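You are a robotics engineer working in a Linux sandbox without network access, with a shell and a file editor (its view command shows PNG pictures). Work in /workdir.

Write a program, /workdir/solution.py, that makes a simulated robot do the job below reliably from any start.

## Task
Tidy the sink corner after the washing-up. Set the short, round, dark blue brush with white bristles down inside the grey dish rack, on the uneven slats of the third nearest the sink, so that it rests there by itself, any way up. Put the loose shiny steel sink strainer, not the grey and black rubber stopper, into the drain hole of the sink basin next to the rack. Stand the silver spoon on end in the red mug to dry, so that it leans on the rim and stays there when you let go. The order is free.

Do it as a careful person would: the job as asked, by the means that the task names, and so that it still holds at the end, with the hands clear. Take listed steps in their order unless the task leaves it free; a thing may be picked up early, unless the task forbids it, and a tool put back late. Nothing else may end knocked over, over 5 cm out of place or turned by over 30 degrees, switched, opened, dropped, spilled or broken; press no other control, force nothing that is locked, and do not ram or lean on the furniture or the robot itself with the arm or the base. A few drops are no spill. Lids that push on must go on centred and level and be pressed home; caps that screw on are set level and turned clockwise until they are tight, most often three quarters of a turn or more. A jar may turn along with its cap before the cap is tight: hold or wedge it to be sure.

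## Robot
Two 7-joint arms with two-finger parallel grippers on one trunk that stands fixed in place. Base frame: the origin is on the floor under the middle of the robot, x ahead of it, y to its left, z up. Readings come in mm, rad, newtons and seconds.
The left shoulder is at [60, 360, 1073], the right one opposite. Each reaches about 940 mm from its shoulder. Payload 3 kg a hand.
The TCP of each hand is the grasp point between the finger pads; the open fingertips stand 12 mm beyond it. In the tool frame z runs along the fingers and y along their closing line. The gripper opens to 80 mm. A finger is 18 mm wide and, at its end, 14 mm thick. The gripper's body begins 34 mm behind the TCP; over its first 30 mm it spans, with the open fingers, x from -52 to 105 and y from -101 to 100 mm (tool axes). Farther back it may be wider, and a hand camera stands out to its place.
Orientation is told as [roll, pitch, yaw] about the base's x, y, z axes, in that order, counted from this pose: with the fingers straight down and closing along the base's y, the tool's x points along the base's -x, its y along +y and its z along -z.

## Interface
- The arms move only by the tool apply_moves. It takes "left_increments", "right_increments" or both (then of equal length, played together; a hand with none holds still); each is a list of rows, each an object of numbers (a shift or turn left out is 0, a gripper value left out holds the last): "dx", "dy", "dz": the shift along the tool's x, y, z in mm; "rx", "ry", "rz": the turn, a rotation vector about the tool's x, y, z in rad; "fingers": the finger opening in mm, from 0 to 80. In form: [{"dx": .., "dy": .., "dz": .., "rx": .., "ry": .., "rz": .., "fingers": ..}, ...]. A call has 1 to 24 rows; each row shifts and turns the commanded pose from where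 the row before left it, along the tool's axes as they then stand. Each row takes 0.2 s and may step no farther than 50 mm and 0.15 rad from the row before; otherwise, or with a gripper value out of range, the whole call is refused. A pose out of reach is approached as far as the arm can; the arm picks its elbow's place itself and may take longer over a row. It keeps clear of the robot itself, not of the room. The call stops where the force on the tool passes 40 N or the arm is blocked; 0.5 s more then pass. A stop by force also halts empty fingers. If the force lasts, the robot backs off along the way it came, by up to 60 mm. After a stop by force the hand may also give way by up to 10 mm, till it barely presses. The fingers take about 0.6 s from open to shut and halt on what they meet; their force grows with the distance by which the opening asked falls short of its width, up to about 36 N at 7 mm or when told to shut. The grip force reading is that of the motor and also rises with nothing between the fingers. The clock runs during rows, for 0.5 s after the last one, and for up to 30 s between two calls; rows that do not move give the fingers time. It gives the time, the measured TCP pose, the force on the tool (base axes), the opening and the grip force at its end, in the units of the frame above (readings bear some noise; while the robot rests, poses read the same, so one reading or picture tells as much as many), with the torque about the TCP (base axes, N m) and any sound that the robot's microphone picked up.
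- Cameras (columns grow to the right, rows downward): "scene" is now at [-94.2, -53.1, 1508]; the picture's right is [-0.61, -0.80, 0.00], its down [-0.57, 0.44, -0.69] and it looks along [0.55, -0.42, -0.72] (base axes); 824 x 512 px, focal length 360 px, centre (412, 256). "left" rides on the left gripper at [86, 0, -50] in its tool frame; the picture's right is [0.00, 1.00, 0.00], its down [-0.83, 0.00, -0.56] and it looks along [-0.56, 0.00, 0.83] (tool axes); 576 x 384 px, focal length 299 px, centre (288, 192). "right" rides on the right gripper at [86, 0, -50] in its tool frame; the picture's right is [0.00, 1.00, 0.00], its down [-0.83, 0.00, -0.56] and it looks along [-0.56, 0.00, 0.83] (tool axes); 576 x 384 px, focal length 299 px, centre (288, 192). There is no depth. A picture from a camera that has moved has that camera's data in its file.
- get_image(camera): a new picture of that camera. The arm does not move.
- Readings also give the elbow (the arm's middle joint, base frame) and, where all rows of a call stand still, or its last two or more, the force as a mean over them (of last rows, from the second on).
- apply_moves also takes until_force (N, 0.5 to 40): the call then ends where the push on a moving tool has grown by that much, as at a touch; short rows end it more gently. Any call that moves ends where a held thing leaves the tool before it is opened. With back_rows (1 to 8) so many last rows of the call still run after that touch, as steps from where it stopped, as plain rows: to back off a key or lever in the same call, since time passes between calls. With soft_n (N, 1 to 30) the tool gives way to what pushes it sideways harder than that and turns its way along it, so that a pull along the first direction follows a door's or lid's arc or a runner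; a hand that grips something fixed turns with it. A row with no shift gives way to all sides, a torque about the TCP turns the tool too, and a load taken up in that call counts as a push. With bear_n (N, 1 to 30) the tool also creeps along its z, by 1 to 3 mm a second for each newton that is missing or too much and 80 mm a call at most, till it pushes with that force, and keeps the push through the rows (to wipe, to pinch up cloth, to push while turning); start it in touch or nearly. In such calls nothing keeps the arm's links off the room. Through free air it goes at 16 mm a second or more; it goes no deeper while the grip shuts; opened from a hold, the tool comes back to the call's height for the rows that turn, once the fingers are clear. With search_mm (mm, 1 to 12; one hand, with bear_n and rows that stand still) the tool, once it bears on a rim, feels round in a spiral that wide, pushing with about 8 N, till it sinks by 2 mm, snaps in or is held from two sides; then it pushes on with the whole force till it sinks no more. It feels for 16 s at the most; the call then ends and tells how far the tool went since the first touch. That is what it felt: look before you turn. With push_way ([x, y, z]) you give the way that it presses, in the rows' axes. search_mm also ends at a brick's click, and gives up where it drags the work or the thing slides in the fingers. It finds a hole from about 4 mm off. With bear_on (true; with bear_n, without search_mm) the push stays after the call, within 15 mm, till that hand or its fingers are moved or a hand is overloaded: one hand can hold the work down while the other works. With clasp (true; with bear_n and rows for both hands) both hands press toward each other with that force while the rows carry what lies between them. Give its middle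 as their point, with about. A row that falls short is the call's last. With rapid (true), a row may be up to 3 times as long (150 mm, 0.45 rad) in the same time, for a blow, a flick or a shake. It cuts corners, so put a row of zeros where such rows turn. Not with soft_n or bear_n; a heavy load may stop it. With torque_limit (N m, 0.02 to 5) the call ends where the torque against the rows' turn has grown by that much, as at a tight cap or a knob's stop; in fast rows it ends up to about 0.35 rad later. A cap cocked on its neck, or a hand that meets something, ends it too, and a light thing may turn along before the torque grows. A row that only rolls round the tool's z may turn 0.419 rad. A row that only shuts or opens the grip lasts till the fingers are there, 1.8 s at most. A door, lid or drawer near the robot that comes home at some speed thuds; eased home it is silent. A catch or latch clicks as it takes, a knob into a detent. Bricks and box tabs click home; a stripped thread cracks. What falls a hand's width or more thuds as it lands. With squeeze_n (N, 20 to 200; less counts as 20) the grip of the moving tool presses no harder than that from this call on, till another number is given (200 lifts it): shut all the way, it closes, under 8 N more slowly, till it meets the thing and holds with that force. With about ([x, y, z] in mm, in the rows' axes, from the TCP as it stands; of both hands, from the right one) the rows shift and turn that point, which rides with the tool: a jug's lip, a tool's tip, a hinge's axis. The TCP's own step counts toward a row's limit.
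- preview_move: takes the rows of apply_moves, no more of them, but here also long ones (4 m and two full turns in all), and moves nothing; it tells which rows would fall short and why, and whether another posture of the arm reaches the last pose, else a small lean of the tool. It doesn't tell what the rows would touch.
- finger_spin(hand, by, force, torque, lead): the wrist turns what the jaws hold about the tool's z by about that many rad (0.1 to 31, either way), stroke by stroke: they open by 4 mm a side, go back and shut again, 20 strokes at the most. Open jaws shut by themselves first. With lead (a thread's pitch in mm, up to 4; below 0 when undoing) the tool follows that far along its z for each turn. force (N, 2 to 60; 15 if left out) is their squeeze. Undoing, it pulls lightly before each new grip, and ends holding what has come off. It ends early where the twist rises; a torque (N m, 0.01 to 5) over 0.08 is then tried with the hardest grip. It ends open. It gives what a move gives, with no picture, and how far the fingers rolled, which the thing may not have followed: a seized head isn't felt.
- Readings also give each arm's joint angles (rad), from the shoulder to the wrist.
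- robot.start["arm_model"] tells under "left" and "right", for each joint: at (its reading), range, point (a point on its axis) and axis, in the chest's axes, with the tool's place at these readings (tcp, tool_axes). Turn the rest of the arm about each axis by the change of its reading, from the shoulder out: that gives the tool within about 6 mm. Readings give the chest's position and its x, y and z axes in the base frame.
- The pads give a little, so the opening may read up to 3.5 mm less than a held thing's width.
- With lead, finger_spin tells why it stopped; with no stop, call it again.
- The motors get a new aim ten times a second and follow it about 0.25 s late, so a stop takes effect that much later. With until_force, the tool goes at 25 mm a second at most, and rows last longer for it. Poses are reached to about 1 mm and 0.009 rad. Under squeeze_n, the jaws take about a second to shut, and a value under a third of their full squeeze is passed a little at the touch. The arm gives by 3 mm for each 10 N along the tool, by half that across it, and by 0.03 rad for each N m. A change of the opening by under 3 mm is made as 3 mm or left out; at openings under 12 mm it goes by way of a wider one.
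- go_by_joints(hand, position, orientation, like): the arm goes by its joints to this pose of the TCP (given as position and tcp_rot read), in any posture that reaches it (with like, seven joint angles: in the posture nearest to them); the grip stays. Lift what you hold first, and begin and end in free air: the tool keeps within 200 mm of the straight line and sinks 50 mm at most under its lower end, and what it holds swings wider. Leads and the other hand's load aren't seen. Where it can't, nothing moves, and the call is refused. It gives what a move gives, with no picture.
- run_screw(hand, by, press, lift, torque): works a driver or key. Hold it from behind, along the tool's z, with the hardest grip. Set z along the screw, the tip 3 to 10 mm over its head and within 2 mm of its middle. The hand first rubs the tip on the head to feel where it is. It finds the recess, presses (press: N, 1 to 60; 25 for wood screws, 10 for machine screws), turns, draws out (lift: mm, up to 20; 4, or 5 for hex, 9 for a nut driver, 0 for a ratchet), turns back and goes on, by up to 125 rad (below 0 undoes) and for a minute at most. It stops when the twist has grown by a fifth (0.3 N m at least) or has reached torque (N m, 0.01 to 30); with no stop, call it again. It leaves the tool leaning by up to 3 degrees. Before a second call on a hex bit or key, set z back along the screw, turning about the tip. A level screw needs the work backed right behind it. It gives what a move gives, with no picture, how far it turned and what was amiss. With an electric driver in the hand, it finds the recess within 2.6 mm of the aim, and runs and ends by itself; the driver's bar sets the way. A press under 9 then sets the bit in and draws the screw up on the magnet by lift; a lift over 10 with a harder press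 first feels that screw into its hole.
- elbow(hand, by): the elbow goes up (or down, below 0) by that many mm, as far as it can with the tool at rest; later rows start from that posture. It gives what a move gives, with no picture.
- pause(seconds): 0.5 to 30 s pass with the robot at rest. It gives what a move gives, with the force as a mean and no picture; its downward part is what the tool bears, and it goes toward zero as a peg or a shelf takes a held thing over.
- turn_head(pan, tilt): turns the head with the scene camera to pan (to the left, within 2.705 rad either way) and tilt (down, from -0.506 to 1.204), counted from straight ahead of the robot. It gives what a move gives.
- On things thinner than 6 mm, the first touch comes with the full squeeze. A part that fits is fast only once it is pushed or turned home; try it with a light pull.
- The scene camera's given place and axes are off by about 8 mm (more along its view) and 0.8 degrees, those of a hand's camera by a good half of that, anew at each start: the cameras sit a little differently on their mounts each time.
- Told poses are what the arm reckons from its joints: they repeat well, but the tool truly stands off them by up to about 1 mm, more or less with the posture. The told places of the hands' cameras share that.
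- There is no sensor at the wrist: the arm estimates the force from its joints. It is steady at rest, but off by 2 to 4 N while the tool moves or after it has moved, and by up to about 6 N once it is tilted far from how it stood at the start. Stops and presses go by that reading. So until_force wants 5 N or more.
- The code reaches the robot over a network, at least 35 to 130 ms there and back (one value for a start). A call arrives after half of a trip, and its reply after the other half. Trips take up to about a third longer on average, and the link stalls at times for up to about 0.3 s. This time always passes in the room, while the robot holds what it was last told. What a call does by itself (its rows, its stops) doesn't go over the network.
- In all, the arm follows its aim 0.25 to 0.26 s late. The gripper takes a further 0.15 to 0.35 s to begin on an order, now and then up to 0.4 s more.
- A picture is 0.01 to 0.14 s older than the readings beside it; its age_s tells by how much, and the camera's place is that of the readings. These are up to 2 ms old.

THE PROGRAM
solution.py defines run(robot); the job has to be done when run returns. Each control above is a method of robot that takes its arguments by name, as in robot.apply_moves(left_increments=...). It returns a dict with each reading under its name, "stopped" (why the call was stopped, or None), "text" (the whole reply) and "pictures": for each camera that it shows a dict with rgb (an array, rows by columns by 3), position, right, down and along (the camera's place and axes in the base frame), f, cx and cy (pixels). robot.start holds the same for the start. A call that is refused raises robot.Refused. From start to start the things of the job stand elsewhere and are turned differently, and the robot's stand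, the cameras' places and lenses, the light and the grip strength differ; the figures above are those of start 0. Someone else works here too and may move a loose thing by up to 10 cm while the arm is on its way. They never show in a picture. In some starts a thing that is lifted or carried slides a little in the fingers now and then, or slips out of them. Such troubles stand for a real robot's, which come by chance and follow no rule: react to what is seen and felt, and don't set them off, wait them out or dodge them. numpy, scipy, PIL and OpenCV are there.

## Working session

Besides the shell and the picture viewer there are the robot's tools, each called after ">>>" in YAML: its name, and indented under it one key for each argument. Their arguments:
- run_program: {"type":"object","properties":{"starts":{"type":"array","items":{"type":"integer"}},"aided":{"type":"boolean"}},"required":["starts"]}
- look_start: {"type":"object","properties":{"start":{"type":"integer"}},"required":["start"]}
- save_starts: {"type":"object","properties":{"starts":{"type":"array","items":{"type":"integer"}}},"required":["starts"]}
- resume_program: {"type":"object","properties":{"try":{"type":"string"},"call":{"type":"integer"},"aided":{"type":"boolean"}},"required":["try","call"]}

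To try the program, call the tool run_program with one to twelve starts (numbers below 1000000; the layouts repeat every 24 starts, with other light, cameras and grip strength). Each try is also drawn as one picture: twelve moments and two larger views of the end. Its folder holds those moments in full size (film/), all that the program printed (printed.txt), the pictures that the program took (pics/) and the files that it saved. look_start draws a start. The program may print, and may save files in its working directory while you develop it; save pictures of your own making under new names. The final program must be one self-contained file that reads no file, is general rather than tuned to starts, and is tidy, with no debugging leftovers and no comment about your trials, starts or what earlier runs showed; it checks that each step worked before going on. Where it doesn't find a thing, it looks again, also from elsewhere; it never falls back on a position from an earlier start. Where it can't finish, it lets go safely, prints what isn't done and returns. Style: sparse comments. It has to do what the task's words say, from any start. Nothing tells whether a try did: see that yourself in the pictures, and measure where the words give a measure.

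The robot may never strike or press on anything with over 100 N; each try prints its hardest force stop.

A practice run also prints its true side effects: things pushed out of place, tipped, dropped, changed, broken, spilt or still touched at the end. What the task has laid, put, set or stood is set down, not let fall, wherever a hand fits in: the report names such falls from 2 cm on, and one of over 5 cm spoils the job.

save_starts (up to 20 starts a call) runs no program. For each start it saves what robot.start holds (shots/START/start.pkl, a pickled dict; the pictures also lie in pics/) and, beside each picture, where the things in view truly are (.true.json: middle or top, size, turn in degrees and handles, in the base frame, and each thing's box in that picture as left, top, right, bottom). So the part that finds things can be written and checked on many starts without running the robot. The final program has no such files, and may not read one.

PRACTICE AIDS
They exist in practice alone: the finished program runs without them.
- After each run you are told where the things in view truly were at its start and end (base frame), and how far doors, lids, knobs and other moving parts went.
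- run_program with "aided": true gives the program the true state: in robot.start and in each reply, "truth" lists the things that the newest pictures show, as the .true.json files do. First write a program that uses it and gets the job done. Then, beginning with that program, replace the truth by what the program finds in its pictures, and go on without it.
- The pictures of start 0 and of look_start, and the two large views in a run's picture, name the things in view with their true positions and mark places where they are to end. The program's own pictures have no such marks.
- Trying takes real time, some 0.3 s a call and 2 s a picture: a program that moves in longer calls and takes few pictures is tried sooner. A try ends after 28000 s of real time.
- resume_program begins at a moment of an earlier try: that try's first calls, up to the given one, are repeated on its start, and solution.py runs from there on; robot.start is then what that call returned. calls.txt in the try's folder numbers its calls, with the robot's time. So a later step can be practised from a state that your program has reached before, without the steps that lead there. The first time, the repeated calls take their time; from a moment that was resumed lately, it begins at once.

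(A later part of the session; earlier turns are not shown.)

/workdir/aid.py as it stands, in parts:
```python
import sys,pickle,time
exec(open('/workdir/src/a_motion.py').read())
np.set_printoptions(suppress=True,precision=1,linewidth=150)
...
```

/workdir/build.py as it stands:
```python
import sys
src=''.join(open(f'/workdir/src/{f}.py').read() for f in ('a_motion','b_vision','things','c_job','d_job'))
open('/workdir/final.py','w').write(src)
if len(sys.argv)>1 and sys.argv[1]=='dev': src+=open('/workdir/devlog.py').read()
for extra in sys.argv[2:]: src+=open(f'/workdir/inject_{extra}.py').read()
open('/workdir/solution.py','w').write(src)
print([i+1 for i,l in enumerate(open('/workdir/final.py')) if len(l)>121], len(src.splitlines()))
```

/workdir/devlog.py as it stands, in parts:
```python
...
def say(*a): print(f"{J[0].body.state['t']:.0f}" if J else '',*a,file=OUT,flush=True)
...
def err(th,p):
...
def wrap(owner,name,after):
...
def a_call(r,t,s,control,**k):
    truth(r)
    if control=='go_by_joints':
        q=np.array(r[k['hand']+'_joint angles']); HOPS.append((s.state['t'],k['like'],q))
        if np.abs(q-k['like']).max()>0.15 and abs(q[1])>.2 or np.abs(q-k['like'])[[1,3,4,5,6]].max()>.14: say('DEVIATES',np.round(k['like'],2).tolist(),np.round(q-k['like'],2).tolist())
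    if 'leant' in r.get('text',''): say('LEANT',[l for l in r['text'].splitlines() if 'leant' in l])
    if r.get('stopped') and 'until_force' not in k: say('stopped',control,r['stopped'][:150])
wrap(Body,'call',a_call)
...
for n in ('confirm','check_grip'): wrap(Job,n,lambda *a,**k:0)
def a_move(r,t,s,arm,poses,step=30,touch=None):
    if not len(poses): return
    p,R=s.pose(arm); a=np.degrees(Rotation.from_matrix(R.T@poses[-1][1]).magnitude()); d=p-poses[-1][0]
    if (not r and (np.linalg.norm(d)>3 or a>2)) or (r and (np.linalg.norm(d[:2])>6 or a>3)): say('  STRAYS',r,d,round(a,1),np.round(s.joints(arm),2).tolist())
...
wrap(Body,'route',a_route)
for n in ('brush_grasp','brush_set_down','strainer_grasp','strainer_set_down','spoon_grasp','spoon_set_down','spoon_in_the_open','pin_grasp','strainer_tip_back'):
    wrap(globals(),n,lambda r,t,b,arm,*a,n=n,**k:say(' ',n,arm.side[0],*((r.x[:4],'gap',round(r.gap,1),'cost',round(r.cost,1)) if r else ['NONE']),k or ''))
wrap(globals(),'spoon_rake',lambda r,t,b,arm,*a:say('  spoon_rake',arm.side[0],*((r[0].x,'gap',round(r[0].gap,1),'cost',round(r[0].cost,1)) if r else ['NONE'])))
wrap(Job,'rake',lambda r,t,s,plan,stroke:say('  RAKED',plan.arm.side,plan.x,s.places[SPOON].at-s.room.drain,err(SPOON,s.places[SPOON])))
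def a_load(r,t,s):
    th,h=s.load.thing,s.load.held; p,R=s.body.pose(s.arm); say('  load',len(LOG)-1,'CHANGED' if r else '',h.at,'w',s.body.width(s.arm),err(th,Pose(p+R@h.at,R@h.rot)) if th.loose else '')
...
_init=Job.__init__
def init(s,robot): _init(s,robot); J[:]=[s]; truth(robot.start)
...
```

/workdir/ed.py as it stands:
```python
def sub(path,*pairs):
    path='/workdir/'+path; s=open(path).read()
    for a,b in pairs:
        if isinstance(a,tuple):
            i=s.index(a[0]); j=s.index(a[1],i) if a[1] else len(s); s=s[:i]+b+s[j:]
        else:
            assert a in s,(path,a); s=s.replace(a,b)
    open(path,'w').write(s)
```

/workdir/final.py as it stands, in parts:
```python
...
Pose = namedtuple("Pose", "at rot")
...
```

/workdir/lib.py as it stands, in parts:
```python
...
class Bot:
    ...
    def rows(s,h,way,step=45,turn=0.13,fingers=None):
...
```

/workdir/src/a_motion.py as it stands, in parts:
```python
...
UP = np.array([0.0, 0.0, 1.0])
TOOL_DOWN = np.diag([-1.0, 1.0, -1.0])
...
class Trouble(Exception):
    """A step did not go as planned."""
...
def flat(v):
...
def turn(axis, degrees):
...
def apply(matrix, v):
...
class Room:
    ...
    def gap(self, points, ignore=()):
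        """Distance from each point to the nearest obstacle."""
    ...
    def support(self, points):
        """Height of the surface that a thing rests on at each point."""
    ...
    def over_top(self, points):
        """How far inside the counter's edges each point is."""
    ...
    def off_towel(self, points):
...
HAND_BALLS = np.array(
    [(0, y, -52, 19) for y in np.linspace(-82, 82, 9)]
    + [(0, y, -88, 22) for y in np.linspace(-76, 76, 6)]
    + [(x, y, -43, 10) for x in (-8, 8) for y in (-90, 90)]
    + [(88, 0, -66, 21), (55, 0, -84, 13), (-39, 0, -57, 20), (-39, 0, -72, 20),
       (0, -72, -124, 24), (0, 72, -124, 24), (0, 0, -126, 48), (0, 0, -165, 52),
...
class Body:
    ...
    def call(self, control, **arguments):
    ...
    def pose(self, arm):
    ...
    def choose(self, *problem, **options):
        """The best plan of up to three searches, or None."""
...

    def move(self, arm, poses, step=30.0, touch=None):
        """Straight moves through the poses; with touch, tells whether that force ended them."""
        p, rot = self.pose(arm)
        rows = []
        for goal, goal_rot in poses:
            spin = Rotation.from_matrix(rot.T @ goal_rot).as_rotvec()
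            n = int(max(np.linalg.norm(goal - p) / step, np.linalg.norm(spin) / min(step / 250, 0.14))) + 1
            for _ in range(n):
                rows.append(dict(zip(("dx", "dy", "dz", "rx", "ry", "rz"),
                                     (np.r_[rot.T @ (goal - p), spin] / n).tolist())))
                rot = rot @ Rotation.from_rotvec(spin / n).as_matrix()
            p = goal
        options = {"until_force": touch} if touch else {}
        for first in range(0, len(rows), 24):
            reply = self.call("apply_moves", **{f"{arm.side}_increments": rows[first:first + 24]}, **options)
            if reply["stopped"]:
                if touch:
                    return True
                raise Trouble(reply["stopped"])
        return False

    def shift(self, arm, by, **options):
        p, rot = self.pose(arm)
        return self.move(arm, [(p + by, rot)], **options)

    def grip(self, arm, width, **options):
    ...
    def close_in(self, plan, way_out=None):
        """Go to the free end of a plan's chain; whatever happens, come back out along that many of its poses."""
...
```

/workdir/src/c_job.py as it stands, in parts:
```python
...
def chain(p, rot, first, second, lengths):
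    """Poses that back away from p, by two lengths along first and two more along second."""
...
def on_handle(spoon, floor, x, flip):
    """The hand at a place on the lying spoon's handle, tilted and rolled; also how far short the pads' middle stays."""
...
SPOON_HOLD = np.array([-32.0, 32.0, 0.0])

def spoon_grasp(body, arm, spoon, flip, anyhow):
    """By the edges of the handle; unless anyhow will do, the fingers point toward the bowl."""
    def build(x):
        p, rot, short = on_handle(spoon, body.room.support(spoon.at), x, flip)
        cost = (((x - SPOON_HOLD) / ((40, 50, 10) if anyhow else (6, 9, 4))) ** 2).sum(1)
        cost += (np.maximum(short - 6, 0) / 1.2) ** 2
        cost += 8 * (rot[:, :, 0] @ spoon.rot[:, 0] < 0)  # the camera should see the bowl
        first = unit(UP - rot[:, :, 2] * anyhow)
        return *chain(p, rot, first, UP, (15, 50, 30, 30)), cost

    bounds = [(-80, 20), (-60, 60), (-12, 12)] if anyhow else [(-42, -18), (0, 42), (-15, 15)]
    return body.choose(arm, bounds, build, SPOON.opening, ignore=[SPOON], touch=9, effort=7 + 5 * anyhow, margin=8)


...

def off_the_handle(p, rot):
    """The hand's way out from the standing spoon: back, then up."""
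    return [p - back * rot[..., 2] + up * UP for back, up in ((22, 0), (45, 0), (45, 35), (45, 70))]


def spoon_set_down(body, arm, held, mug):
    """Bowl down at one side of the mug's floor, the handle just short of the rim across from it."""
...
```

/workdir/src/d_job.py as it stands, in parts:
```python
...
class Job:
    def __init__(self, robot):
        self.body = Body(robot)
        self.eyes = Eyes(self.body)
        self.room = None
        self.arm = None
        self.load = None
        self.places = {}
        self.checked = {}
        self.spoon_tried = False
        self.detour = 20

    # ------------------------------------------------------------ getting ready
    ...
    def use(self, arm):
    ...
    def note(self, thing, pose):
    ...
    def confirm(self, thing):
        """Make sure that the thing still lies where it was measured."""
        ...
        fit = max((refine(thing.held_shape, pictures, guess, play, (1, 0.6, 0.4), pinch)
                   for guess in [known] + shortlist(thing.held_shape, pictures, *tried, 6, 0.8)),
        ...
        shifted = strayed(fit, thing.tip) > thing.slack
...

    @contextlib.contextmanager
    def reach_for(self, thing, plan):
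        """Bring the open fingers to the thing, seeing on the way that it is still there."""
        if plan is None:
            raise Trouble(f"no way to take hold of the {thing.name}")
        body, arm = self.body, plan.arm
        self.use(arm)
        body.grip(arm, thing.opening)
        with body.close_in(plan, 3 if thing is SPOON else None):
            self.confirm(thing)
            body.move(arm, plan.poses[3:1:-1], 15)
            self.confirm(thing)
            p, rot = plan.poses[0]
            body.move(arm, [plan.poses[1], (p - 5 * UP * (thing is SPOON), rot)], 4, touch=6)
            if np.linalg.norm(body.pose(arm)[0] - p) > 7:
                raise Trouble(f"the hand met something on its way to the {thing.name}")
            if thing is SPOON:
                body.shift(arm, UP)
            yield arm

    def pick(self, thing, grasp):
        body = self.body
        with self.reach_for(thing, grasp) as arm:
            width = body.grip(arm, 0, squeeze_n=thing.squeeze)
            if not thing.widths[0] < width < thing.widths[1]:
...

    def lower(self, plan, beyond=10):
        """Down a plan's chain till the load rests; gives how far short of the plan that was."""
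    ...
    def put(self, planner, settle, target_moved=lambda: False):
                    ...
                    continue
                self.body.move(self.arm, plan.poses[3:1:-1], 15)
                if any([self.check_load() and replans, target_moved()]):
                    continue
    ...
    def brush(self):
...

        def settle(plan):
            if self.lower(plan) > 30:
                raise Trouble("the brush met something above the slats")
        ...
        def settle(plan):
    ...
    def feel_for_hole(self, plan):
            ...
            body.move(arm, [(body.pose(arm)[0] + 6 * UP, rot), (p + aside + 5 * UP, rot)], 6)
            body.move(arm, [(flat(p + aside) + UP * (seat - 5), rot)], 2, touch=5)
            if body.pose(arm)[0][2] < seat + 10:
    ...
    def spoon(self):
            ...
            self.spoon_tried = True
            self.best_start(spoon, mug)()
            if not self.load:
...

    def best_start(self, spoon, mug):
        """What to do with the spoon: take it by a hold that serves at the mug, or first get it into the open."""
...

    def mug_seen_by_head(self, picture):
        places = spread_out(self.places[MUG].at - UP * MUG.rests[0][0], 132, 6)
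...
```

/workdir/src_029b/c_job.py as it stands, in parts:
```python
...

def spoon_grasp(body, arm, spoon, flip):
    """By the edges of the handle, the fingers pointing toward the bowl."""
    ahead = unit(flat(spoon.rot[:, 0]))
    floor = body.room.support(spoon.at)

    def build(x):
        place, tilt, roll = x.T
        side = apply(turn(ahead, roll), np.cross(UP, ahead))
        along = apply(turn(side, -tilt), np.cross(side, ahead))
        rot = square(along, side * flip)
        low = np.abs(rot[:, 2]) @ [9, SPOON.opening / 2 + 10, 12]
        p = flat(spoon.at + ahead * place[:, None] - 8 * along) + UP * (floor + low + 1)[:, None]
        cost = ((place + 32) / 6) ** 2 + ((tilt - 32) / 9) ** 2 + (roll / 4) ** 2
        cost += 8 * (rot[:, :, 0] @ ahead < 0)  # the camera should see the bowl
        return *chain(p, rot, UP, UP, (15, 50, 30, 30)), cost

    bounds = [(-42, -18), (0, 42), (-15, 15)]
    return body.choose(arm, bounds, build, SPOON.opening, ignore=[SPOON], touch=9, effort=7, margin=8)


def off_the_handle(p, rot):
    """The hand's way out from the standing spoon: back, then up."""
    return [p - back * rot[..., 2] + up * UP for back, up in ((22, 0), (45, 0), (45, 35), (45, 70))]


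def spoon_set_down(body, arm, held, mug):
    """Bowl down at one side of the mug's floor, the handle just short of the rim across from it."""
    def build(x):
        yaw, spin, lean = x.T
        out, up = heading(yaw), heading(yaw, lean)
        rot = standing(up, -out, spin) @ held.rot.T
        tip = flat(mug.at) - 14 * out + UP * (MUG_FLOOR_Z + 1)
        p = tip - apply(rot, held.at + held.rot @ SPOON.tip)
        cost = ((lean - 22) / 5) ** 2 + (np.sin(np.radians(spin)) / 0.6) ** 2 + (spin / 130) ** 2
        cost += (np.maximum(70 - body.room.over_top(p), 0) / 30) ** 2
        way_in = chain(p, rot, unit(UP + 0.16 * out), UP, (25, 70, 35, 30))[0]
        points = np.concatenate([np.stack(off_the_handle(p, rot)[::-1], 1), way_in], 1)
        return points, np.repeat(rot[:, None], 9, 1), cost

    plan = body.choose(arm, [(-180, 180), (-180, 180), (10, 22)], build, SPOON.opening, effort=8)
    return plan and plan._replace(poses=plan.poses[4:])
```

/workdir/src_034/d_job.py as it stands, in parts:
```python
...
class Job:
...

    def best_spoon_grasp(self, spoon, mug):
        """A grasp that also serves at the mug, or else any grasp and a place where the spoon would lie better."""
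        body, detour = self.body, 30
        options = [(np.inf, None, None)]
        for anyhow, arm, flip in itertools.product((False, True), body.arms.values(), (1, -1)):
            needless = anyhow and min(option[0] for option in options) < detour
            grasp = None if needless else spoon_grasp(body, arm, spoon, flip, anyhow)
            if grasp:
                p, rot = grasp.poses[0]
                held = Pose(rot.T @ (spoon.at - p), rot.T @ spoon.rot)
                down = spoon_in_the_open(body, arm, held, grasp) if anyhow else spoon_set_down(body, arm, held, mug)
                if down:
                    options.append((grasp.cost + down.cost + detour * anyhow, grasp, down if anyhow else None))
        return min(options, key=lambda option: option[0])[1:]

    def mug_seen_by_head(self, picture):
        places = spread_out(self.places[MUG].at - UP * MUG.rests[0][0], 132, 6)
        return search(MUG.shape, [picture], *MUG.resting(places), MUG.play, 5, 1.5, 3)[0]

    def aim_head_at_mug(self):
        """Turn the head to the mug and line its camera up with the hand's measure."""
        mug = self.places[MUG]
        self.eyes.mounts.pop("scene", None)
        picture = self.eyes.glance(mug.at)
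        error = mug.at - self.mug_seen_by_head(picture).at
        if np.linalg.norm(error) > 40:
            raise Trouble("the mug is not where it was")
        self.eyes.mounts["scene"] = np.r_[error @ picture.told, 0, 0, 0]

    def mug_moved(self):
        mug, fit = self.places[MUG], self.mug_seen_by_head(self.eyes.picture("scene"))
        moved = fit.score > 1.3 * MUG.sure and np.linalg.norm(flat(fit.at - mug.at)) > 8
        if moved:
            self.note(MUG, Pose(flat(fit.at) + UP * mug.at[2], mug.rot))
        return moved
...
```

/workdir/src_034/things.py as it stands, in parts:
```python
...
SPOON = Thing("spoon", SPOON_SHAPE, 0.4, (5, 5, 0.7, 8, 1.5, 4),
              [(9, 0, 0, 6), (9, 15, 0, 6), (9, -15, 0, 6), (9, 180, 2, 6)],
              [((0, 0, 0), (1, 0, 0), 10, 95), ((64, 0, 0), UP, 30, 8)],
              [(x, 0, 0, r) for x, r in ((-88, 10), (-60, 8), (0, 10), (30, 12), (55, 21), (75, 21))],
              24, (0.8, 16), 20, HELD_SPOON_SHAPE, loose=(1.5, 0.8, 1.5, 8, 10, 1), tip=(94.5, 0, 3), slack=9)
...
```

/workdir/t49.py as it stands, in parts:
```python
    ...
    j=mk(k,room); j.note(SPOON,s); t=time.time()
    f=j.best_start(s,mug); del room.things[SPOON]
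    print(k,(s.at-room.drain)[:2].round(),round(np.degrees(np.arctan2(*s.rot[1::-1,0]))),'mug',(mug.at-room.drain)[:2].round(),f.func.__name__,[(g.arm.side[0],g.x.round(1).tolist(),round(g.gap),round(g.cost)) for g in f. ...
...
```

View /tmp/a.png

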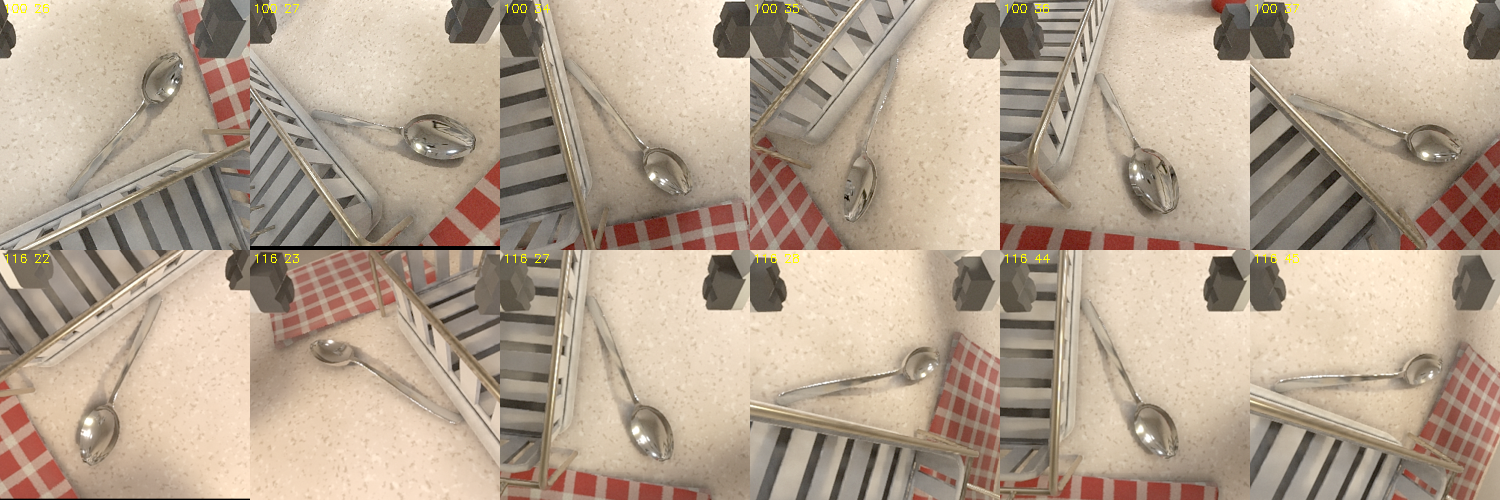

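```bash
cd /workdir && cp -r src src_036 && cat > /tmp/e1.py <<'E'
from ed import sub
sub('src/a_motion.py',
(('    def move(self, arm, poses, step=30.0, touch=None):','        p, rot = self.pose(arm)'),'''    def move(self, arm, poses, step=30.0, **options):
        """Straight moves through the poses; with until_force, a touch ends them."""
'''),
(('        options = {"until_force": touch}','    def shift('),'''        for first in range(0, len(rows), 24):
            reply = self.call("apply_moves", **{f"{arm.side}_increments": rows[first:first + 24]}, **options)
            if reply["stopped"]:
                if "until_force" in options:
                    return
                raise Trouble(reply["stopped"])

'''),
('        return self.move(arm, [(p + by, rot)], **options)','        self.move(arm, [(p + by, rot)], **options)'))
sub('src/c_job.py',
(('def spoon_grasp(','def off_the_handle'),'''def spoon_grasp(body, arm, spoon, flip):
    """By the edges of the handle, with the fingers pointing toward the bowl."""
    def build(x):
        p, rot, short = on_handle(spoon, body.room.support(spoon.at), x, flip)
        cost = (((x - SPOON_HOLD) / (6, 9, 4)) ** 2).sum(1) + (np.maximum(short - 6, 0) / 1.2) ** 2
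        cost += 8 * (rot[:, :, 0] @ spoon.rot[:, 0] < 0)  # the camera should see the bowl
        return *chain(p, rot, UP, UP, (15, 50, 30, 30)), cost

    bounds = [(-42, -18), (0, 42), (-12, 12)]
    return body.choose(arm, bounds, build, SPOON.opening, ignore=[SPOON], touch=9, effort=7, margin=8)


def leeway(room, spoon):
    """The level room beside points along the lying spoon."""
    line = spoon.at[..., None, :] + flat(spoon.rot[..., None, :, 0]) * np.linspace(-92, 92, 7)[:, None]
    free = np.minimum(room.gap(line + 35 * UP, [SPOON]), np.minimum(room.over_top(line), room.off_towel(line)))
    return free - 10 * np.abs(room.support(line) - room.support(spoon.at)[..., None])


def cramp(room, spoon):
    """Cost of how little room the lying spoon and the best hold on it have."""
    hand, axes, _ = on_handle(spoon, room.support(spoon.at), SPOON_HOLD + 0 * spoon.at, -1)
    space = room.gap(hand[:, None] + HAND_BALLS[:, :3] @ axes.swapaxes(1, 2), [SPOON]) - HAND_BALLS[:, 3]
    return (np.maximum(30 - leeway(room, spoon).min(1), 0) / 10) ** 2 + (np.maximum(22 - space.min(1), 0) / 4) ** 2


def spoon_slide(body, arm, spoon):
    """The shut fingertips on the spoon's bowl, and the stroke that slides it into the open."""
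    room, bowl = body.room, spoon.at + spoon.rot @ BOWL
    wanted = np.minimum(leeway(room, spoon), 32)

    def build(x):
        dx, dy, spin, delay, yaw, lean = x.T
        rot = turn(UP, yaw) @ turn([0, 1, 0], lean) @ TOOL_DOWN
        p = bowl - 12 * rot[:, :, 2] + 9 * rot[:, :, 0] * np.tanh(6 * rot[:, 2, :1])
        points, rots = chain(p, rot, UP, UP, (18, 50, 30, 30))
        cost = (np.hypot(dx, dy) / 120) ** 2 + (spin / 90) ** 2 + (lean / 15) ** 2
        for share in (0.25, 0.5, 0.75, 1):
            at, turned = bowl + share * x[:, :2] @ np.eye(2, 3), turn(UP, spin * share ** 2 ** delay)
            moved = Pose(at + turned @ (spoon.at - bowl), turned @ spoon.rot)
            cost += (np.maximum(wanted - leeway(room, moved), 0).max(1) / 6) ** 2
            points = np.concatenate([(at + apply(turned, p - bowl))[:, None], points], 1)
            rots = np.concatenate([(turned @ rot)[:, None], rots], 1)
        return points, rots, cost + cramp(room, moved)

    bounds = [(-160, 160), (-220, 220), (-110, 110), (-1, 2), (-180, 180), (-35, 35)]
    plan = body.choose(arm, bounds, build, 0, ignore=[SPOON], touch=9, effort=12, margin=10)
    return plan and (plan._replace(poses=plan.poses[4:]), plan.poses[3::-1])


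'''))
sub('src/things.py',('KNOB = ','BOWL = np.array([62.0, 0.0, 0.0])\nKNOB = '))
sub('src/d_job.py',
('        self.detour = 20\n','        self.slides = 0\n'),
('self.body.move(self.arm, plan.poses[3:1:-1], 15)\n                if any','self.body.move(self.arm, plan.poses[3:1:-1], 15)\n                if any'),
(('    @contextlib.contextmanager\n    def reach_for','            width = body.grip(arm, 0'),'''    @contextlib.contextmanager
    def approach(self, thing, plan, opening):
        """Bring the fingers near the thing, seeing on the way that it is still there."""
        self.use(plan.arm)
        self.body.grip(plan.arm, opening)
        with self.body.close_in(plan, 3 if thing is SPOON else None):
            self.confirm(thing)
            self.body.move(plan.arm, plan.poses[3:1:-1], 15)
            self.confirm(thing)
            yield

    def pick(self, thing, grasp):
        if grasp is None:
            raise Trouble(f"no way to take hold of the {thing.name}")
        body, arm = self.body, grasp.arm
        with self.approach(thing, grasp, thing.opening):
            p, rot = grasp.poses[0]
            body.move(arm, [grasp.poses[1], (p - 5 * UP * (thing is SPOON), rot)], 4, until_force=6)
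            if np.linalg.norm(body.pose(arm)[0] - p) > 7:
                raise Trouble(f"the hand met something on its way to the {thing.name}")
            if thing is SPOON:
                body.shift(arm, UP)
'''),
(', touch=6)',', until_force=6)'),(', touch=5)',', until_force=5)'),
(('            self.best_start(spoon, mug)()','        def settle(plan):\n            if self.lower(plan, 3)'),'''            cost, grasp = self.best_spoon_grasp(spoon, mug)
            if cost > 15 + 10 * self.slides and self.slide(spoon, cost):
                return False
            self.pick(SPOON, grasp)

'''),
(('    def best_start(','    def mug_seen_by_head'),'''    def best_spoon_grasp(self, spoon, mug):
        """The grasp of either hand that serves best at the mug too, with the cost of both."""
        options = [(np.inf, None)]
        for arm, flip in itertools.product(self.body.arms.values(), (1, -1)):
            grasp = spoon_grasp(self.body, arm, spoon, flip)
            if grasp:
                p, rot = grasp.poses[0]
                down = spoon_set_down(self.body, arm, Pose(rot.T @ (spoon.at - p), rot.T @ spoon.rot), mug)
                if down:
                    options.append((grasp.cost + down.cost, grasp))
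        return min(options, key=lambda option: option[0])

    def slide(self, spoon, grasp_cost):
        """Slide the spoon to where there is more room, if that is worth it; tells whether it was."""
        body, cramped = self.body, cramp(self.room, Pose(spoon.at[None], spoon.rot[None]))[0]
        slides = [spoon_slide(body, arm, spoon) for arm in body.arms.values()]
        plan, stroke = min(filter(None, slides), key=lambda slide: slide[0].cost, default=(None, None))
        if plan is None or plan.cost > min(cramped, grasp_cost - 5):
            return False
        self.slides += 1
        with self.approach(SPOON, plan, 0):
            p, rot = plan.poses[0]
            body.move(plan.arm, plan.poses[1:2], 4, until_force=6)
            body.move(plan.arm, [(p - 9 * UP, rot)], 2, until_force=6)
            start = body.pose(plan.arm)[0]
            if np.linalg.norm(start - p) > 14:
                raise Trouble("the hand met something on its way to the spoon")
            body.move(plan.arm, [(point + start - p, axes) for point, axes in stroke], 12, bear_n=6)
            end, axes = body.pose(plan.arm)
            self.note(SPOON, Pose(end + axes @ rot.T @ (spoon.at - start), axes @ rot.T @ spoon.rot))
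            body.shift(plan.arm, 100 * UP, step=15)
        return True

'''))
sub('devlog.py',
("'spoon_in_the_open',",""),
(("wrap(globals(),'spoon_rake'","def a_load("),"""wrap(globals(),'spoon_slide',lambda r,t,b,arm,*a:say('  spoon_slide',arm.side[0],*((r[0].x,'gap',round(r[0].gap,1),'cost',round(r[0].cost,1)) if r else ['NONE'])))
wrap(Job,'slide',lambda r,t,s,spoon,c:say('  SLID' if r else '  no slide',round(c),s.places[SPOON].at-s.room.drain,err(SPOON,s.places[SPOON])))
"""),
("def a_move(r,t,s,arm,poses,step=30,touch=None):\n","def a_move(r,t,s,arm,poses,step=30,**k):\n    r=bool(s.state['stopped'])\n    if 'bear_n' in k or step==2: say('  move',k,s.pose(arm)[0]-poses[-1][0],s.state[arm.side+'_wrist_force'],s.state['stopped'] and s.state['stopped'][:70])\n"),
("    if r.get('stopped') and 'until_force' not in k:","    if r.get('stopped') and ('until_force' not in k or 'limit' in r['stopped']):"))
sub('rep.py',("'RAKED'","'SLID','no slide','stopped'"))
E
PYTHONPATH=/workdir python /tmp/e1.py; cat > inject_only.py <<'E'
Job.brush=lambda s:True; Job.strainer=lambda s:True
E
python build.py dev only
sed -i 's/f=j.best_start(s,mug); del room.things\[SPOON\]/c,g=j.best_spoon_grasp(s,mug); sl=[r[0] for r in (spoon_slide(j.body,a,s) for a in j.body.arms.values()) if r] if c>15 else []; cr=cramp(room,Pose(s.at[None],s.rot[None]))[0]; del room.things[SPOON]/; s/f.func.__name__,.*,f.{time/np.round([c,cr]),[(g.arm.side[0],g.x.round().tolist(),round(g.gap),round(g.cost)) for g in sorted(sl,key=lambda g:g.cost)[:1]],f'"'"'{time/' t49.py
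export OMP_NUM_THREADS=1 OPENBLAS_NUM_THREADS=1; (timeout 400 python t49.py 0 > /tmp/o0.txt 2>&1 &) ; timeout 400 python t49.py 1 > /tmp/o1.txt 2>&1; cat /tmp/o0.txt /tmp/o1.txt | cut -c1-170 | sed 's/\.0//g; s/\. / /g'
for s in 116 100 123; do tail -3 runs/036_start$s/calls.txt; done
```

```text
[] 1813
1 [-166  514.] 16 mug [-161  340.] [19 93.] [('l', [-26, 81, 21, 1, 4, -25], 10, 4)] 7s
1 [-168  434.] 15 mug [-161  340.] [ 9 90.] [] 7s
4 [-149  603.] 116 mug [-253  323.] [ inf 126.] [('l', [-23, -38, -20, 1, -24, 1], 19, 1)] 8s
4 [-152  452.] 123 mug [-253  323.] [ inf 123.] [('l', [-4, 64, -31, -0, -59, -1], 19, 1)] 8s
4 [-154  590.] 121 mug [-253  323.] [ 49 137.] [('l', [-37, -6, -14, -0, -51, 1], 19, 1)] 11s
6 [-144  566.] -94 mug [-187  383.] [ inf 138.] [('l', [-9, -6, 19, 0, 15, -0], 14, 1)] 8s
8 [-189  396.] 22 mug [-195  284.] [ inf 214.] [('r', [2, 128, 10, -0, 7, -4], 11, 2)] 7s
8 [-198  402.] 26 mug [-195  284.] [ inf 188.] [('r', [12, 114, 4, -0, 21, -3], 13, 2)] 8s
8 [-186  404.] 18 mug [-195  284.] [ inf 155.] [('r', [-4, 120, 11, 1, -24, -5], 10, 2)] 7s
8 [-193  420.] 17 mug [-195  284.] [19 63.] [('r', [7, -10, -44, 1, 24, -7], 10, 1)] 8s
10 [-215  437.] 167 mug [-173  307.] [ 27 144.] [('r', [26, 24, 72, 0, 28, 6], 19, 2)] 8s
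10 [-207  448.] 163 mug [-173  307.] [17 99.] [('r', [17, 15, 77, -0, 33, 7], 19, 2)] 7s
10 [-183  451.] 166 mug [-173  307.] [ 21 122.] [('r', [-6, 107, -45, 0, 55, 2], 19, 2)] 7s
15 [-198  518.] 151 mug [-231  436.] [28 59.] [('r', [4, 144, -37, -0, 138, 10], 9, 3)] 9s
15 [-176  530.] 151 mug [-231  436.] [ 26 102.] [('r', [-16, 134, -34, -0, 130, 7], 19, 3)] 7s
15 [-218  547.] 166 mug [-231  436.] [13 68.] [] 5s
16 [-134  581.] 75 mug [-198  309.] [34 77.] [('r', [-45, -20, 4, 1, -27, -14], 10, 3)] 9s
16 [-114  577.] 80 mug [-198  309.] [ inf 168.] [('r', [-28, -15, -17, -0, -157, 34], 9, 7)] 11s
16 [-116  449.] 78 mug [-198  309.] [ inf 143.] [('l', [-7, 38, -23, 1, 12, -27], 9, 6)] 9s
17 [-115  460.] -102 mug [-211  314.] [ inf 165.] [('l', [-47, 127, 41, 2, -11, -1], 7, 5)] 8s
17 [-135  574.] -116 mug [-211  314.] [ inf 152.] [('l', [-23, -23, 27, 1, -20, 0], 11, 1)] 7s
17 [-162  574.] -110 mug [-211  314.] [ 29 128.] [('l', [-11, -19, 17, 2, 1, 0], 13, 1)] 8s
17 [-111  481.] -105 mug [-211  314.] [ inf 155.] [('l', [-44, 42, 30, 0, -11, -9], 10, 2)] 6s
17 [-119  445.] -110 mug [-211  314.] [ inf 134.] [('r', [-17, 54, 41, 1, -5, 13], 8, 3)] 6s
19 [-128  563.] 80 mug [-176  345.] [ inf 132.] [('l', [-12, -7, -15, -0, 22, -16], 10, 2)] 7s
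19 [-118  545.] 77 mug [-176  345.] [ inf 149.] [('r', [-43, -1, -5, -0, 155, 34], 9, 6)] 7s
19 [-134  576.] 76 mug [-176  345.] [39 80.] [('l', [-31, -18, -10, 0, -32, -12], 10, 2)] 12s
20 [-149  572.] 92 mug [-222  282.] [inf 99.] [('l', [7, -15, -20, -0, -9, 13], 11, 1)] 8s
20 [-123  556.] 86 mug [-222  282.] [ inf 165.] [('r', [-72, -5, -3, 0, 23, -15], 10, 3)] 6s
20 [-119  566.] 87 mug [-222  282.] [ inf 135.] [('r', [-92, -14, 10, -0, 21, -17], 10, 4)] 6s
21 [-172  424.] 125 mug [-189  320.] [ inf 288.] [('r', [-36, 93, -7, -0, 24, 0], 19, 2)] 6s
21 [-163  533.] 139 mug [-189  320.] [ 15 148.] [('r', [-25, 6, -26, 0, 58, -1], 19, 1)] 7s
21 [-165  508.] 127 mug [-189  320.] [ 20 165.] [('r', [-27, 21, -17, 2, -180, -0], 19, 1)] 7s
21 [-183  405.] 130 mug [-189  320.] [ inf 362.] [('r', [-23, 116, -11, 2, 73, 1], 17, 2)] 6s
22 [-231  440.] 141 mug [-220  347.] [ inf 376.] [('l', [27, 119, -28, 2, -74, 0], 19, 2)] 6s
22 [-187  402.] 151 mug [-220  347.] [11 57.] [] 4s
22 [-206  417.] 151 mug [-220  347.] [inf 92.] [('r', [8, 151, -38, -0, 69, -2], 13, 3)] 8s
22 [-160  435.] 147 mug [-220  347.] [ inf 145.] [('r', [-24, 132, -37, 1, 42, 5], 19, 3)] 8s
22 [-221  433.] 138 mug [-220  347.] [ inf 358.] [('l', [15, 123, -24, 0, -87, 0], 19, 2)] 8s
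22 [-231  433.] 145 mug [-220  347.] [ inf 358.] [('l', [34, 130, -32, 1, -69, 1], 19, 2)] 7s
22 [-208  441.] 152 mug [-220  347.] [ inf 178.] [('l', [10, 127, -38, -0, -70, 2], 19, 2)] 6s
22 [-161  549.] 140 mug [-220  347.] [ 16 137.] [('l', [-24, 15, -29, 1, -101, -0], 19, 1)] 8s
23 [-171  418.] 178 mug [-165  289.] [ 21 127.] [('r', [-7, 14, 66, -0, 141, -1], 13, 2)] 8s
23 [-196  418.] -179 mug [-165  289.] [20 68.] [('r', [10, -4, 58, 0, -156, -2], 10, 2)] 10s
23 [-197  372.] 170 mug [-165  289.] [ inf 242.] [('l', [25, 55, 78, 1, -51, 18], 10, 3)] 9s
23 [-177  378.] -176 mug [-165  289.] [ inf 116.] [('r', [-5, 69, 57, 1, 77, 11], 10, 3)] 8s
23 [-212  371.] 178 mug [-165  289.] [ inf 296.] [('r', [25, 60, 62, 0, 74, 10], 10, 2)] 8s
23 [-188  423.] 169 mug [-165  289.] [37 84.] [('r', [-0, 100, -48, 0, 83, -1], 19, 2)] 10s
48 288
0 [-156  484.] 116 mug [-170  363.] [ inf 162.] [('l', [-51, 137, -3, 1, -52, 2], 19, 4)] 8s
0 [-181  415.] -180 mug [-170  363.] [ inf 114.] [('r', [-5, 99, 59, -0, -48, -20], 9, 5)] 8s
0 [-192  541.] 48 mug [-170  363.] [18 84.] [('r', [18, 27, -15, 1, -10, 3], 10, 1)] 8s
1 [-154  483.] 116 mug [-161  340.] [ inf 146.] [('r', [-51, 76, -3, 1, -168, -1], 10, 2)] 9s
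1 [-131  291.] -110 mug [-161  340.] [ inf 176.] [('l', [-114, 100, 19, 0, -133, 28], 7, 59)] 14s
2 [-125  252.] -78 mug [-215  288.] [   inf 23173.] [('r', [-63, 211, 12, 2, 2, 22], 1, 25)] 12s
2 [-190  386.] 109 mug [-215  288.] [ inf 234.] [('r', [34, 123, -35, 1, -121, 5], 15, 3)] 8s
3 [-200  297.] -111 mug [-262  337.] [ inf 141.] [('r', [47, 106, 25, 1, -5, 30], 10, 6)] 10s
3 [-126  480.] 107 mug [-262  337.] [ inf 149.] [('r', [-6, 44, -32, 0, 27, 0], 19, 1)] 7s
4 [-191  427.] 17 mug [-253  323.] [ 22 195.] [('l', [-1, 106, 20, 0, -27, -1], 10, 2)] 7s
4 [-121  416.] 83 mug [-253  323.] [ inf 165.] [('l', [-91, 109, 16, 1, 21, -19], 9, 4)] 7s
5 [-230  506.] 67 mug [-231  377.] [ 35 148.] [('l', [-33, 79, 15, 1, -39, 9], 19, 2)] 10s
6 [-186  503.] 177 mug [-187  383.] [13 95.] [] 5s
7 [-169  511.] 140 mug [-210  403.] [ inf 163.] [('r', [-29, 102, -26, -1, -122, 1], 12, 2)] 7s
8 [-142  320.] -74 mug [-195  284.] [ 21 115.] [] 11s
8 [-242  367.] 63 mug [-195  284.] [ inf 302.] [('l', [7, 133, 9, 2, -125, 2], 14, 2)] 6s
8 [-146  414.] 75 mug [-195  284.] [ 29 155.] [('r', [-8, 73, -20, 2, 25, -1], 10, 1)] 10s
9 [-140  549.] -84 mug [-224  361.] [inf 93.] [('l', [-13, -3, 13, -0, -21, 0], 15, 1)] 9s
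9 [-165  551.] 126 mug [-224  361.] [ 21 165.] [('r', [-25, 15, -18, 0, 143, -1], 19, 1)] 9s
10 [-166  436.] -177 mug [-173  307.] [ inf 141.] [('r', [-18, 46, 58, -0, 77, 7], 10, 2)] 6s
12 [-102  569.] -89 mug [-220  329.] [ inf 166.] [('l', [-27, -4, 24, -1, -166, 34], 9, 6)] 6s
12 [-209  406.] 22 mug [-220  329.] [ inf 199.] [('r', [6, 154, 17, 1, 19, 9], 10, 3)] 6s
13 [-166  375.] 108 mug [-224  350.] [ inf 120.] [('r', [-51, 172, 7, -0, 18, 12], 10, 4)] 6s
14 [-158  582.] -121 mug [-224  365.] [ 34 156.] [('l', [-24, -29, 18, 0, -50, 1], 12, 1)] 10s
15 [-207  511.] 111 mug [-231  436.] [ inf 336.] [('r', [-15, 123, 2, -0, 59, 1], 11, 2)] 8s
15 [-206  512.] 27 mug [-231  436.] [ inf 329.] [('l', [23, 53, -50, 1, 24, 3], 9, 2)] 8s
16 [-148  401.] 145 mug [-198  309.] [ inf 170.] [('r', [-24, 135, -41, -1, -118, -4], 19, 3)] 8s
16 [-166  508.] -116 mug [-198  309.] [ 23 134.] [('l', [-6, -5, 20, -1, -84, 1], 19, 1)] 7s
17 [-183  417.] 31 mug [-211  314.] [ inf 283.] [('l', [-2, 122, 19, 0, -22, -1], 11, 2)] 6s
17 [-186  366.] -6 mug [-211  314.] [ 9 91.] [] 4s
18 [-176  405.] 128 mug [-213  281.] [ 32 198.] [('l', [-24, 80, -15, 1, -30, 0], 19, 1)] 8s
18 [-183  417.] 122 mug [-213  281.] [ 15 150.] [] 4s
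19 [-181  435.] -174 mug [-176  345.] [ inf 106.] [('r', [28, 73, 72, -0, 74, 19], 11, 3)] 6s
19 [-132  489.] 72 mug [-176  345.] [ inf 108.] [('l', [-73, 53, 1, 1, -152, 31], 9, 6)] 6s
20 [-162  312.] 72 mug [-222  282.] [ inf 256.] [('l', [12, 192, -7, 1, -7, 1], 10, 4)] 6s
21 [-200  426.] 155 mug [-189  320.] [ inf 307.] [('r', [7, 113, -35, -0, 58, -1], 19, 2)] 8s
21 [-169  366.] 8 mug [-189  320.] [ inf 121.] [('r', [0, 121, 0, 0, -180, 7], 0, 24)] 8s
21 [-135  395.] 121 mug [-189  320.] [ inf 186.] [('r', [-24, 125, -47, 1, 117, 1], 11, 2)] 8s
21 [-104  389.] -77 mug [-189  320.] [ inf 145.] [] 11s
22 [-166  438.] 123 mug [-220  347.] [ inf 258.] [('l', [-7, 115, -23, 1, -63, -0], 19, 2)] 6s
22 [-144  390.] 116 mug [-220  347.] [ inf 116.] [('l', [-50, 153, -9, 0, -71, -1], 11, 3)] 8s
22 [-218  430.] 136 mug [-220  347.] [ inf 338.] [('r', [11, 125, -22, 1, 73, 2], 19, 2)] 8s
22 [-238  449.] 131 mug [-220  347.] [ 22 207.] [('r', [27, 102, -18, 0, 63, 2], 19, 2)] 10s
23 [-191  394.] 5 mug [-165  289.] [ 36 111.] [('l', [-3, 88, -36, 0, 24, -3], 10, 2)] 11s
23 [-153  448.] -135 mug [-165  289.] [ 31 131.] [('l', [6, 15, 43, -0, -61, 6], 10, 1)] 12s
23 [-212  366.] 165 mug [-165  289.] [ inf 374.] [('r', [23, 47, 76, -0, 76, 9], 10, 3)] 8s
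23 [-136  442.] -79 mug [-165  289.] [51 84.] [('r', [-27, 66, 17, 1, 24, -7], 9, 2)] 9s
94 288
262 507.1 s go_by_joints
263 508.2 s turn_head
264 508.2 s get_image
261 419.5 s go_by_joints
262 420.6 s turn_head
263 420.6 s get_image
351 585.2 s go_by_joints
352 586.9 s go_by_joints
353 588.5 s go_by_joints
```

>>> resume_program:
  try: "036_start116"
  call: 263
  aided: true

```text
start 116: the program crashed; ended at 508 s after 0 calls; force stops 0; side effects: none; picture: runs/037_start116/film.png
truly, at the start (base frame, mm): palm brush middle [767.0, -301.0, 958.0], turned -6.0 degrees; dish rack top [619.0, 14.0, 941.0], turned -90.0 degrees; basket strainer middle [771.0, -395.0, 951.0], turned -89.0 degrees; basket drain hole top [509.0, -349.0, 728.0], turned -90.0 degrees; spoon middle [305.0, 212.0, 919.0], turned 82.0 degrees; pull-down spray head middle [586.0, -369.0, 1147.0], slid to -0.0 (shut 0.0, open 75.0); tap spout middle [691.0, -471.0, 1252.0], turned to -45.1 degrees (shut -45.0, open 48.0); dish rack middle [639.0, 115.0, 979.0], turned -90.0 degrees; rack cutlery cup middle [812.0, -8.0, 969.0], turned -90.0 degrees; brush soap button middle [772.0, -254.0, 957.0], slid to -0.0 (shut 0.0, open 6.0); mug middle [291.0, -49.0, 957.0], turned 76.0 degrees; disposer stopper middle [742.0, -176.0, 930.0], turned -90.0 degrees
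truly, at the end (base frame, mm): palm brush middle [767.0, -301.0, 958.0], turned -6.0 degrees; dish rack top [619.0, 14.0, 941.0], turned -90.0 degrees; basket strainer middle [771.0, -395.0, 951.0], turned -89.0 degrees; basket drain hole top [509.0, -349.0, 728.0], turned -90.0 degrees; spoon middle [405.0, 227.0, 919.0], turned 122.0 degrees; tea towel middle [431.0, 425.0, 913.0], its own corners [[305.0, 515.0, 911.0], [303.0, 509.0, 913.0], [313.0, 510.0, 914.0], [314.0, 513.0, 916.0]], 26% lying open; pull-down spray head middle [586.0, -369.0, 1147.0], slid to -0.0 (shut 0.0, open 75.0); tap spout middle [691.0, -471.0, 1252.0], turned to -45.1 degrees (shut -45.0, open 48.0)
truly, parts that move: pull-down spray head slides from 0 (shut) to 75 (open) mm: -0 at the start, -0 to -0 on the way, -0 at the end; tap spout turns from -45 (shut) to 48 (open) degrees: -45.1 at the start, -45.1 to -45.1 on the way, -45.1 at the end; brush soap button slides from 0 (shut) to 6 (open) mm: -0 at the start, -0 to -0 on the way, -0 at the end; tap lever turns from 0 (shut) to 42 (open) degrees: -0 at the start, -0 to -0 on the way, -0 at the end; tap heat knob turns from 0 (shut) to 90 (open) degrees: -0 at the start, -0 to -0 on the way, -0 at the end; pan cupboard door turns from 0 (shut) to 108 (open) degrees: 0 at the start, 0 to 0 on the way, 0 at the end
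Traceback (most recent call last):
  File "solution.py", line 1810, in run
    try: _run(robot)
         ~~~~^^^^^^^
  File "solution.py", line 1709, in run
    job = Job(robot)
  File "solution.py", line 1806, in init
    def init(s,robot): _init(s,robot); J[:]=[s]; truth(robot.start)
                       ~~~~~^^^^^^^^^
  File "solution.py", line 1272, in __init__
    self.eyes = Eyes(self.body)
                ~~~~^^^^^^^^^^^
  File "solution.py", line 1206, in __init__
    self.head = np.array(body.state["pictures"]["scene"]["position"])
                         ~~~~~~~~~~~~~~~~~~~~~~^^^^^^^^^
KeyError: 'scene'

During handling of the above exception, another exception occurred:

Traceback (most recent call last):
  File "solution.py", line 1812, in run
    say('end'); pickle.dump(dict(log=LOG,hops=HOPS,D=J[0].room and J[0].room.drain),open('log.pkl','wb'))
                                                     ~^^^
IndexError: list index out of range
```

>>> resume_program:
  try: "036_start123"
  call: 353
  aided: true

```text
start 123: the program crashed; ended at 589 s after 0 calls; force stops 0; side effects: none; picture: runs/038_start123/film.png
truly, at the start (base frame, mm): palm brush middle [767.0, -551.0, 958.0], turned -6.0 degrees; dish rack top [619.0, -236.0, 941.0], turned -90.0 degrees; basket strainer middle [771.0, -645.0, 951.0], turned -89.0 degrees; basket drain hole top [509.0, -599.0, 728.0], turned -90.0 degrees; spoon middle [337.0, -28.0, 919.0], turned -174.0 degrees; pull-down spray head middle [586.0, -619.0, 1147.0], slid to -0.0 (shut 0.0, open 75.0); tap spout middle [691.0, -721.0, 1252.0], turned to -45.1 degrees (shut -45.0, open 48.0); dish rack middle [639.0, -135.0, 979.0], turned -90.0 degrees; tea towel middle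 [431.0, 175.0, 913.0], its own corners [[305.0, 265.0, 911.0], [303.0, 259.0, 913.0], [313.0, 260.0, 914.0], [314.0, 263.0, 916.0]], 26% lying open; mug middle [249.0, -244.0, 957.0], turned 84.0 degrees; brush soap button middle [772.0, -504.0, 957.0], slid to -0.0 (shut 0.0, open 6.0); disposer stopper middle [742.0, -426.0, 930.0], turned -90.0 degrees; rack cutlery cup middle [812.0, -258.0, 969.0], turned -90.0 degrees
truly, at the end (base frame, mm): palm brush middle [767.0, -551.0, 958.0], turned -6.0 degrees; dish rack top [619.0, -236.0, 941.0], turned -90.0 degrees; basket strainer middle [771.0, -645.0, 951.0], turned -89.0 degrees; basket drain hole top [509.0, -599.0, 728.0], turned -90.0 degrees; spoon middle [371.0, -219.0, 919.0], turned 111.0 degrees; pull-down spray head middle [586.0, -619.0, 1147.0], slid to -0.0 (shut 0.0, open 75.0); mug middle [249.0, -244.0, 957.0], turned 84.0 degrees
truly, parts that move: pull-down spray head slides from 0 (shut) to 75 (open) mm: -0 at the start, -0 to -0 on the way, -0 at the end; tap spout turns from -45 (shut) to 48 (open) degrees: -45.1 at the start, -45.1 to -45.1 on the way, -45.1 at the end; brush soap button slides from 0 (shut) to 6 (open) mm: -0 at the start, -0 to -0 on the way, -0 at the end; tap lever turns from 0 (shut) to 42 (open) degrees: -0 at the start, -0 to -0 on the way, -0 at the end; tap heat knob turns from 0 (shut) to 90 (open) degrees: -0 at the start, -0 to -0 on the way, -0 at the end; pan cupboard door turns from 0 (shut) to 108 (open) degrees: 0 at the start, 0 to 0 on the way, 0 at the end
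Traceback (most recent call last):
  File "solution.py", line 1810, in run
    try: _run(robot)
         ~~~~^^^^^^^
  File "solution.py", line 1709, in run
    job = Job(robot)
  File "solution.py", line 1806, in init
    def init(s,robot): _init(s,robot); J[:]=[s]; truth(robot.start)
                       ~~~~~^^^^^^^^^
  File "solution.py", line 1272, in __init__
    self.eyes = Eyes(self.body)
                ~~~~^^^^^^^^^^^
  File "solution.py", line 1206, in __init__
    self.head = np.array(body.state["pictures"]["scene"]["position"])
                         ~~~~~~~~~~~~~~~~~~~~~~^^^^^^^^^
KeyError: 'scene'

During handling of the above exception, another exception occurred:

Traceback (most recent call last):
  File "solution.py", line 1812, in run
    say('end'); pickle.dump(dict(log=LOG,hops=HOPS,D=J[0].room and J[0].room.drain),open('log.pkl','wb'))
                                                     ~^^^
IndexError: list index out of range
```

```bash
cd /workdir && cat > sp.sh <<'E'
for d in runs/$1*/; do echo == $d; grep -v "seek mug\|head \|NONE\|spoon_grasp\|spoon_set\|seek st\|brush\|KITCH\|kitchen\|DRAIN\|RACK\|mount\|confirm [0-9]" $d/dev.txt | sed 's/; the commanded.*//' | cut -c1-170 | head -${2:-40}; done
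E
sh sp.sh 03[78]
```

```text
== runs/037_start116/
 end
== runs/038_start123/
 end
```

```bash
cd /workdir && python - <<'E'
from ed import sub
sub('devlog.py',("def init(s,robot): _init(s,robot);","""def init(s,robot):
    if 'scene' not in robot.start.get('pictures',{}): robot.start['pictures']=robot.get_image(camera='scene')['pictures']
    _init(s,robot);"""))
E
python build.py dev only
```

```text
[] 1815
```

>>> resume_program:
  try: "036_start116"
  call: 263
  aided: true

```text
start 116: the program crashed; ended at 647 s after 81 calls; force stops 0; side effects: none; picture: runs/039_start116/film.png
truly, at the start (base frame, mm): palm brush middle [767.0, -301.0, 958.0], turned -6.0 degrees; dish rack top [619.0, 14.0, 941.0], turned -90.0 degrees; basket strainer middle [771.0, -395.0, 951.0], turned -89.0 degrees; basket drain hole top [509.0, -349.0, 728.0], turned -90.0 degrees; spoon middle [305.0, 212.0, 919.0], turned 82.0 degrees; pull-down spray head middle [586.0, -369.0, 1147.0], slid to -0.0 (shut 0.0, open 75.0); tap spout middle [691.0, -471.0, 1252.0], turned to -45.1 degrees (shut -45.0, open 48.0); dish rack middle [639.0, 115.0, 979.0], turned -90.0 degrees; rack cutlery cup middle [812.0, -8.0, 969.0], turned -90.0 degrees; brush soap button middle [772.0, -254.0, 957.0], slid to -0.0 (shut 0.0, open 6.0); mug middle [291.0, -49.0, 957.0], turned 76.0 degrees; disposer stopper middle [742.0, -176.0, 930.0], turned -90.0 degrees
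truly, at the end (base frame, mm): palm brush middle [767.0, -301.0, 958.0], turned -6.0 degrees; dish rack top [619.0, 14.0, 941.0], turned -90.0 degrees; basket strainer middle [771.0, -395.0, 951.0], turned -89.0 degrees; basket drain hole top [509.0, -349.0, 728.0], turned -90.0 degrees; spoon middle [345.0, 193.0, 919.0], turned 74.0 degrees; tea towel middle [431.0, 425.0, 913.0], its own corners [[305.0, 515.0, 911.0], [303.0, 509.0, 913.0], [313.0, 510.0, 914.0], [314.0, 513.0, 916.0]], 26% lying open; dish rack middle [639.0, 115.0, 979.0], turned -90.0 degrees; mug middle [291.0, -49.0, 957.0], turned 76.0 degrees; pull-down spray head middle [586.0, -369.0, 1147.0], slid to -0.0 (shut 0.0, open 75.0); tap spout middle [691.0, -471.0, 1252.0], turned to -45.1 degrees (shut -45.0, open 48.0)
truly, parts that move: pull-down spray head slides from 0 (shut) to 75 (open) mm: -0 at the start, -0 to -0 on the way, -0 at the end; tap spout turns from -45 (shut) to 48 (open) degrees: -45.1 at the start, -45.1 to -45.1 on the way, -45.1 at the end; brush soap button slides from 0 (shut) to 6 (open) mm: -0 at the start, -0 to -0 on the way, -0 at the end; tap lever turns from 0 (shut) to 42 (open) degrees: -0 at the start, -0 to -0 on the way, -0 at the end; tap heat knob turns from 0 (shut) to 90 (open) degrees: -0 at the start, -0 to -0 on the way, -0 at the end; pan cupboard door turns from 0 (shut) to 108 (open) degrees: 0 at the start, 0 to 0 on the way, 0 at the end
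Traceback (most recent call last):
  File "solution.py", line 1812, in run
    try: _run(robot)
         ~~~~^^^^^^^
  File "solution.py", line 1715, in run
    if not job.load and job.attempt(step):
                        ~~~~~~~~~~~^^^^^^
  File "solution.py", line 1696, in attempt
    if step():
       ~~~~^^
  File "solution.py", line 1622, in spoon
    if cost > 15 + 10 * self.slides and self.slide(spoon, cost):
                                        ~~~~~~~~~~^^^^^^^^^^^^^
  File "solution.py", line 1755, in g
    after(r,time.process_time()-t,*a,**k); return r
    ~~~~~^^^^^^^^^^^^^^^^^^^^^^^^^^^^^^^^
  File "solution.py", line 1798, in <lambda>
    wrap(Job,'slide',lambda r,t,s,spoon,c:say('  SLID' if r else '  no slide',round(c),s.places[SPOON].at-s.room.drain,err(SPOON,s.places[SPOON])))
                                                                              ~~~~~^^^
OverflowError: cannot convert float infinity to integer
```

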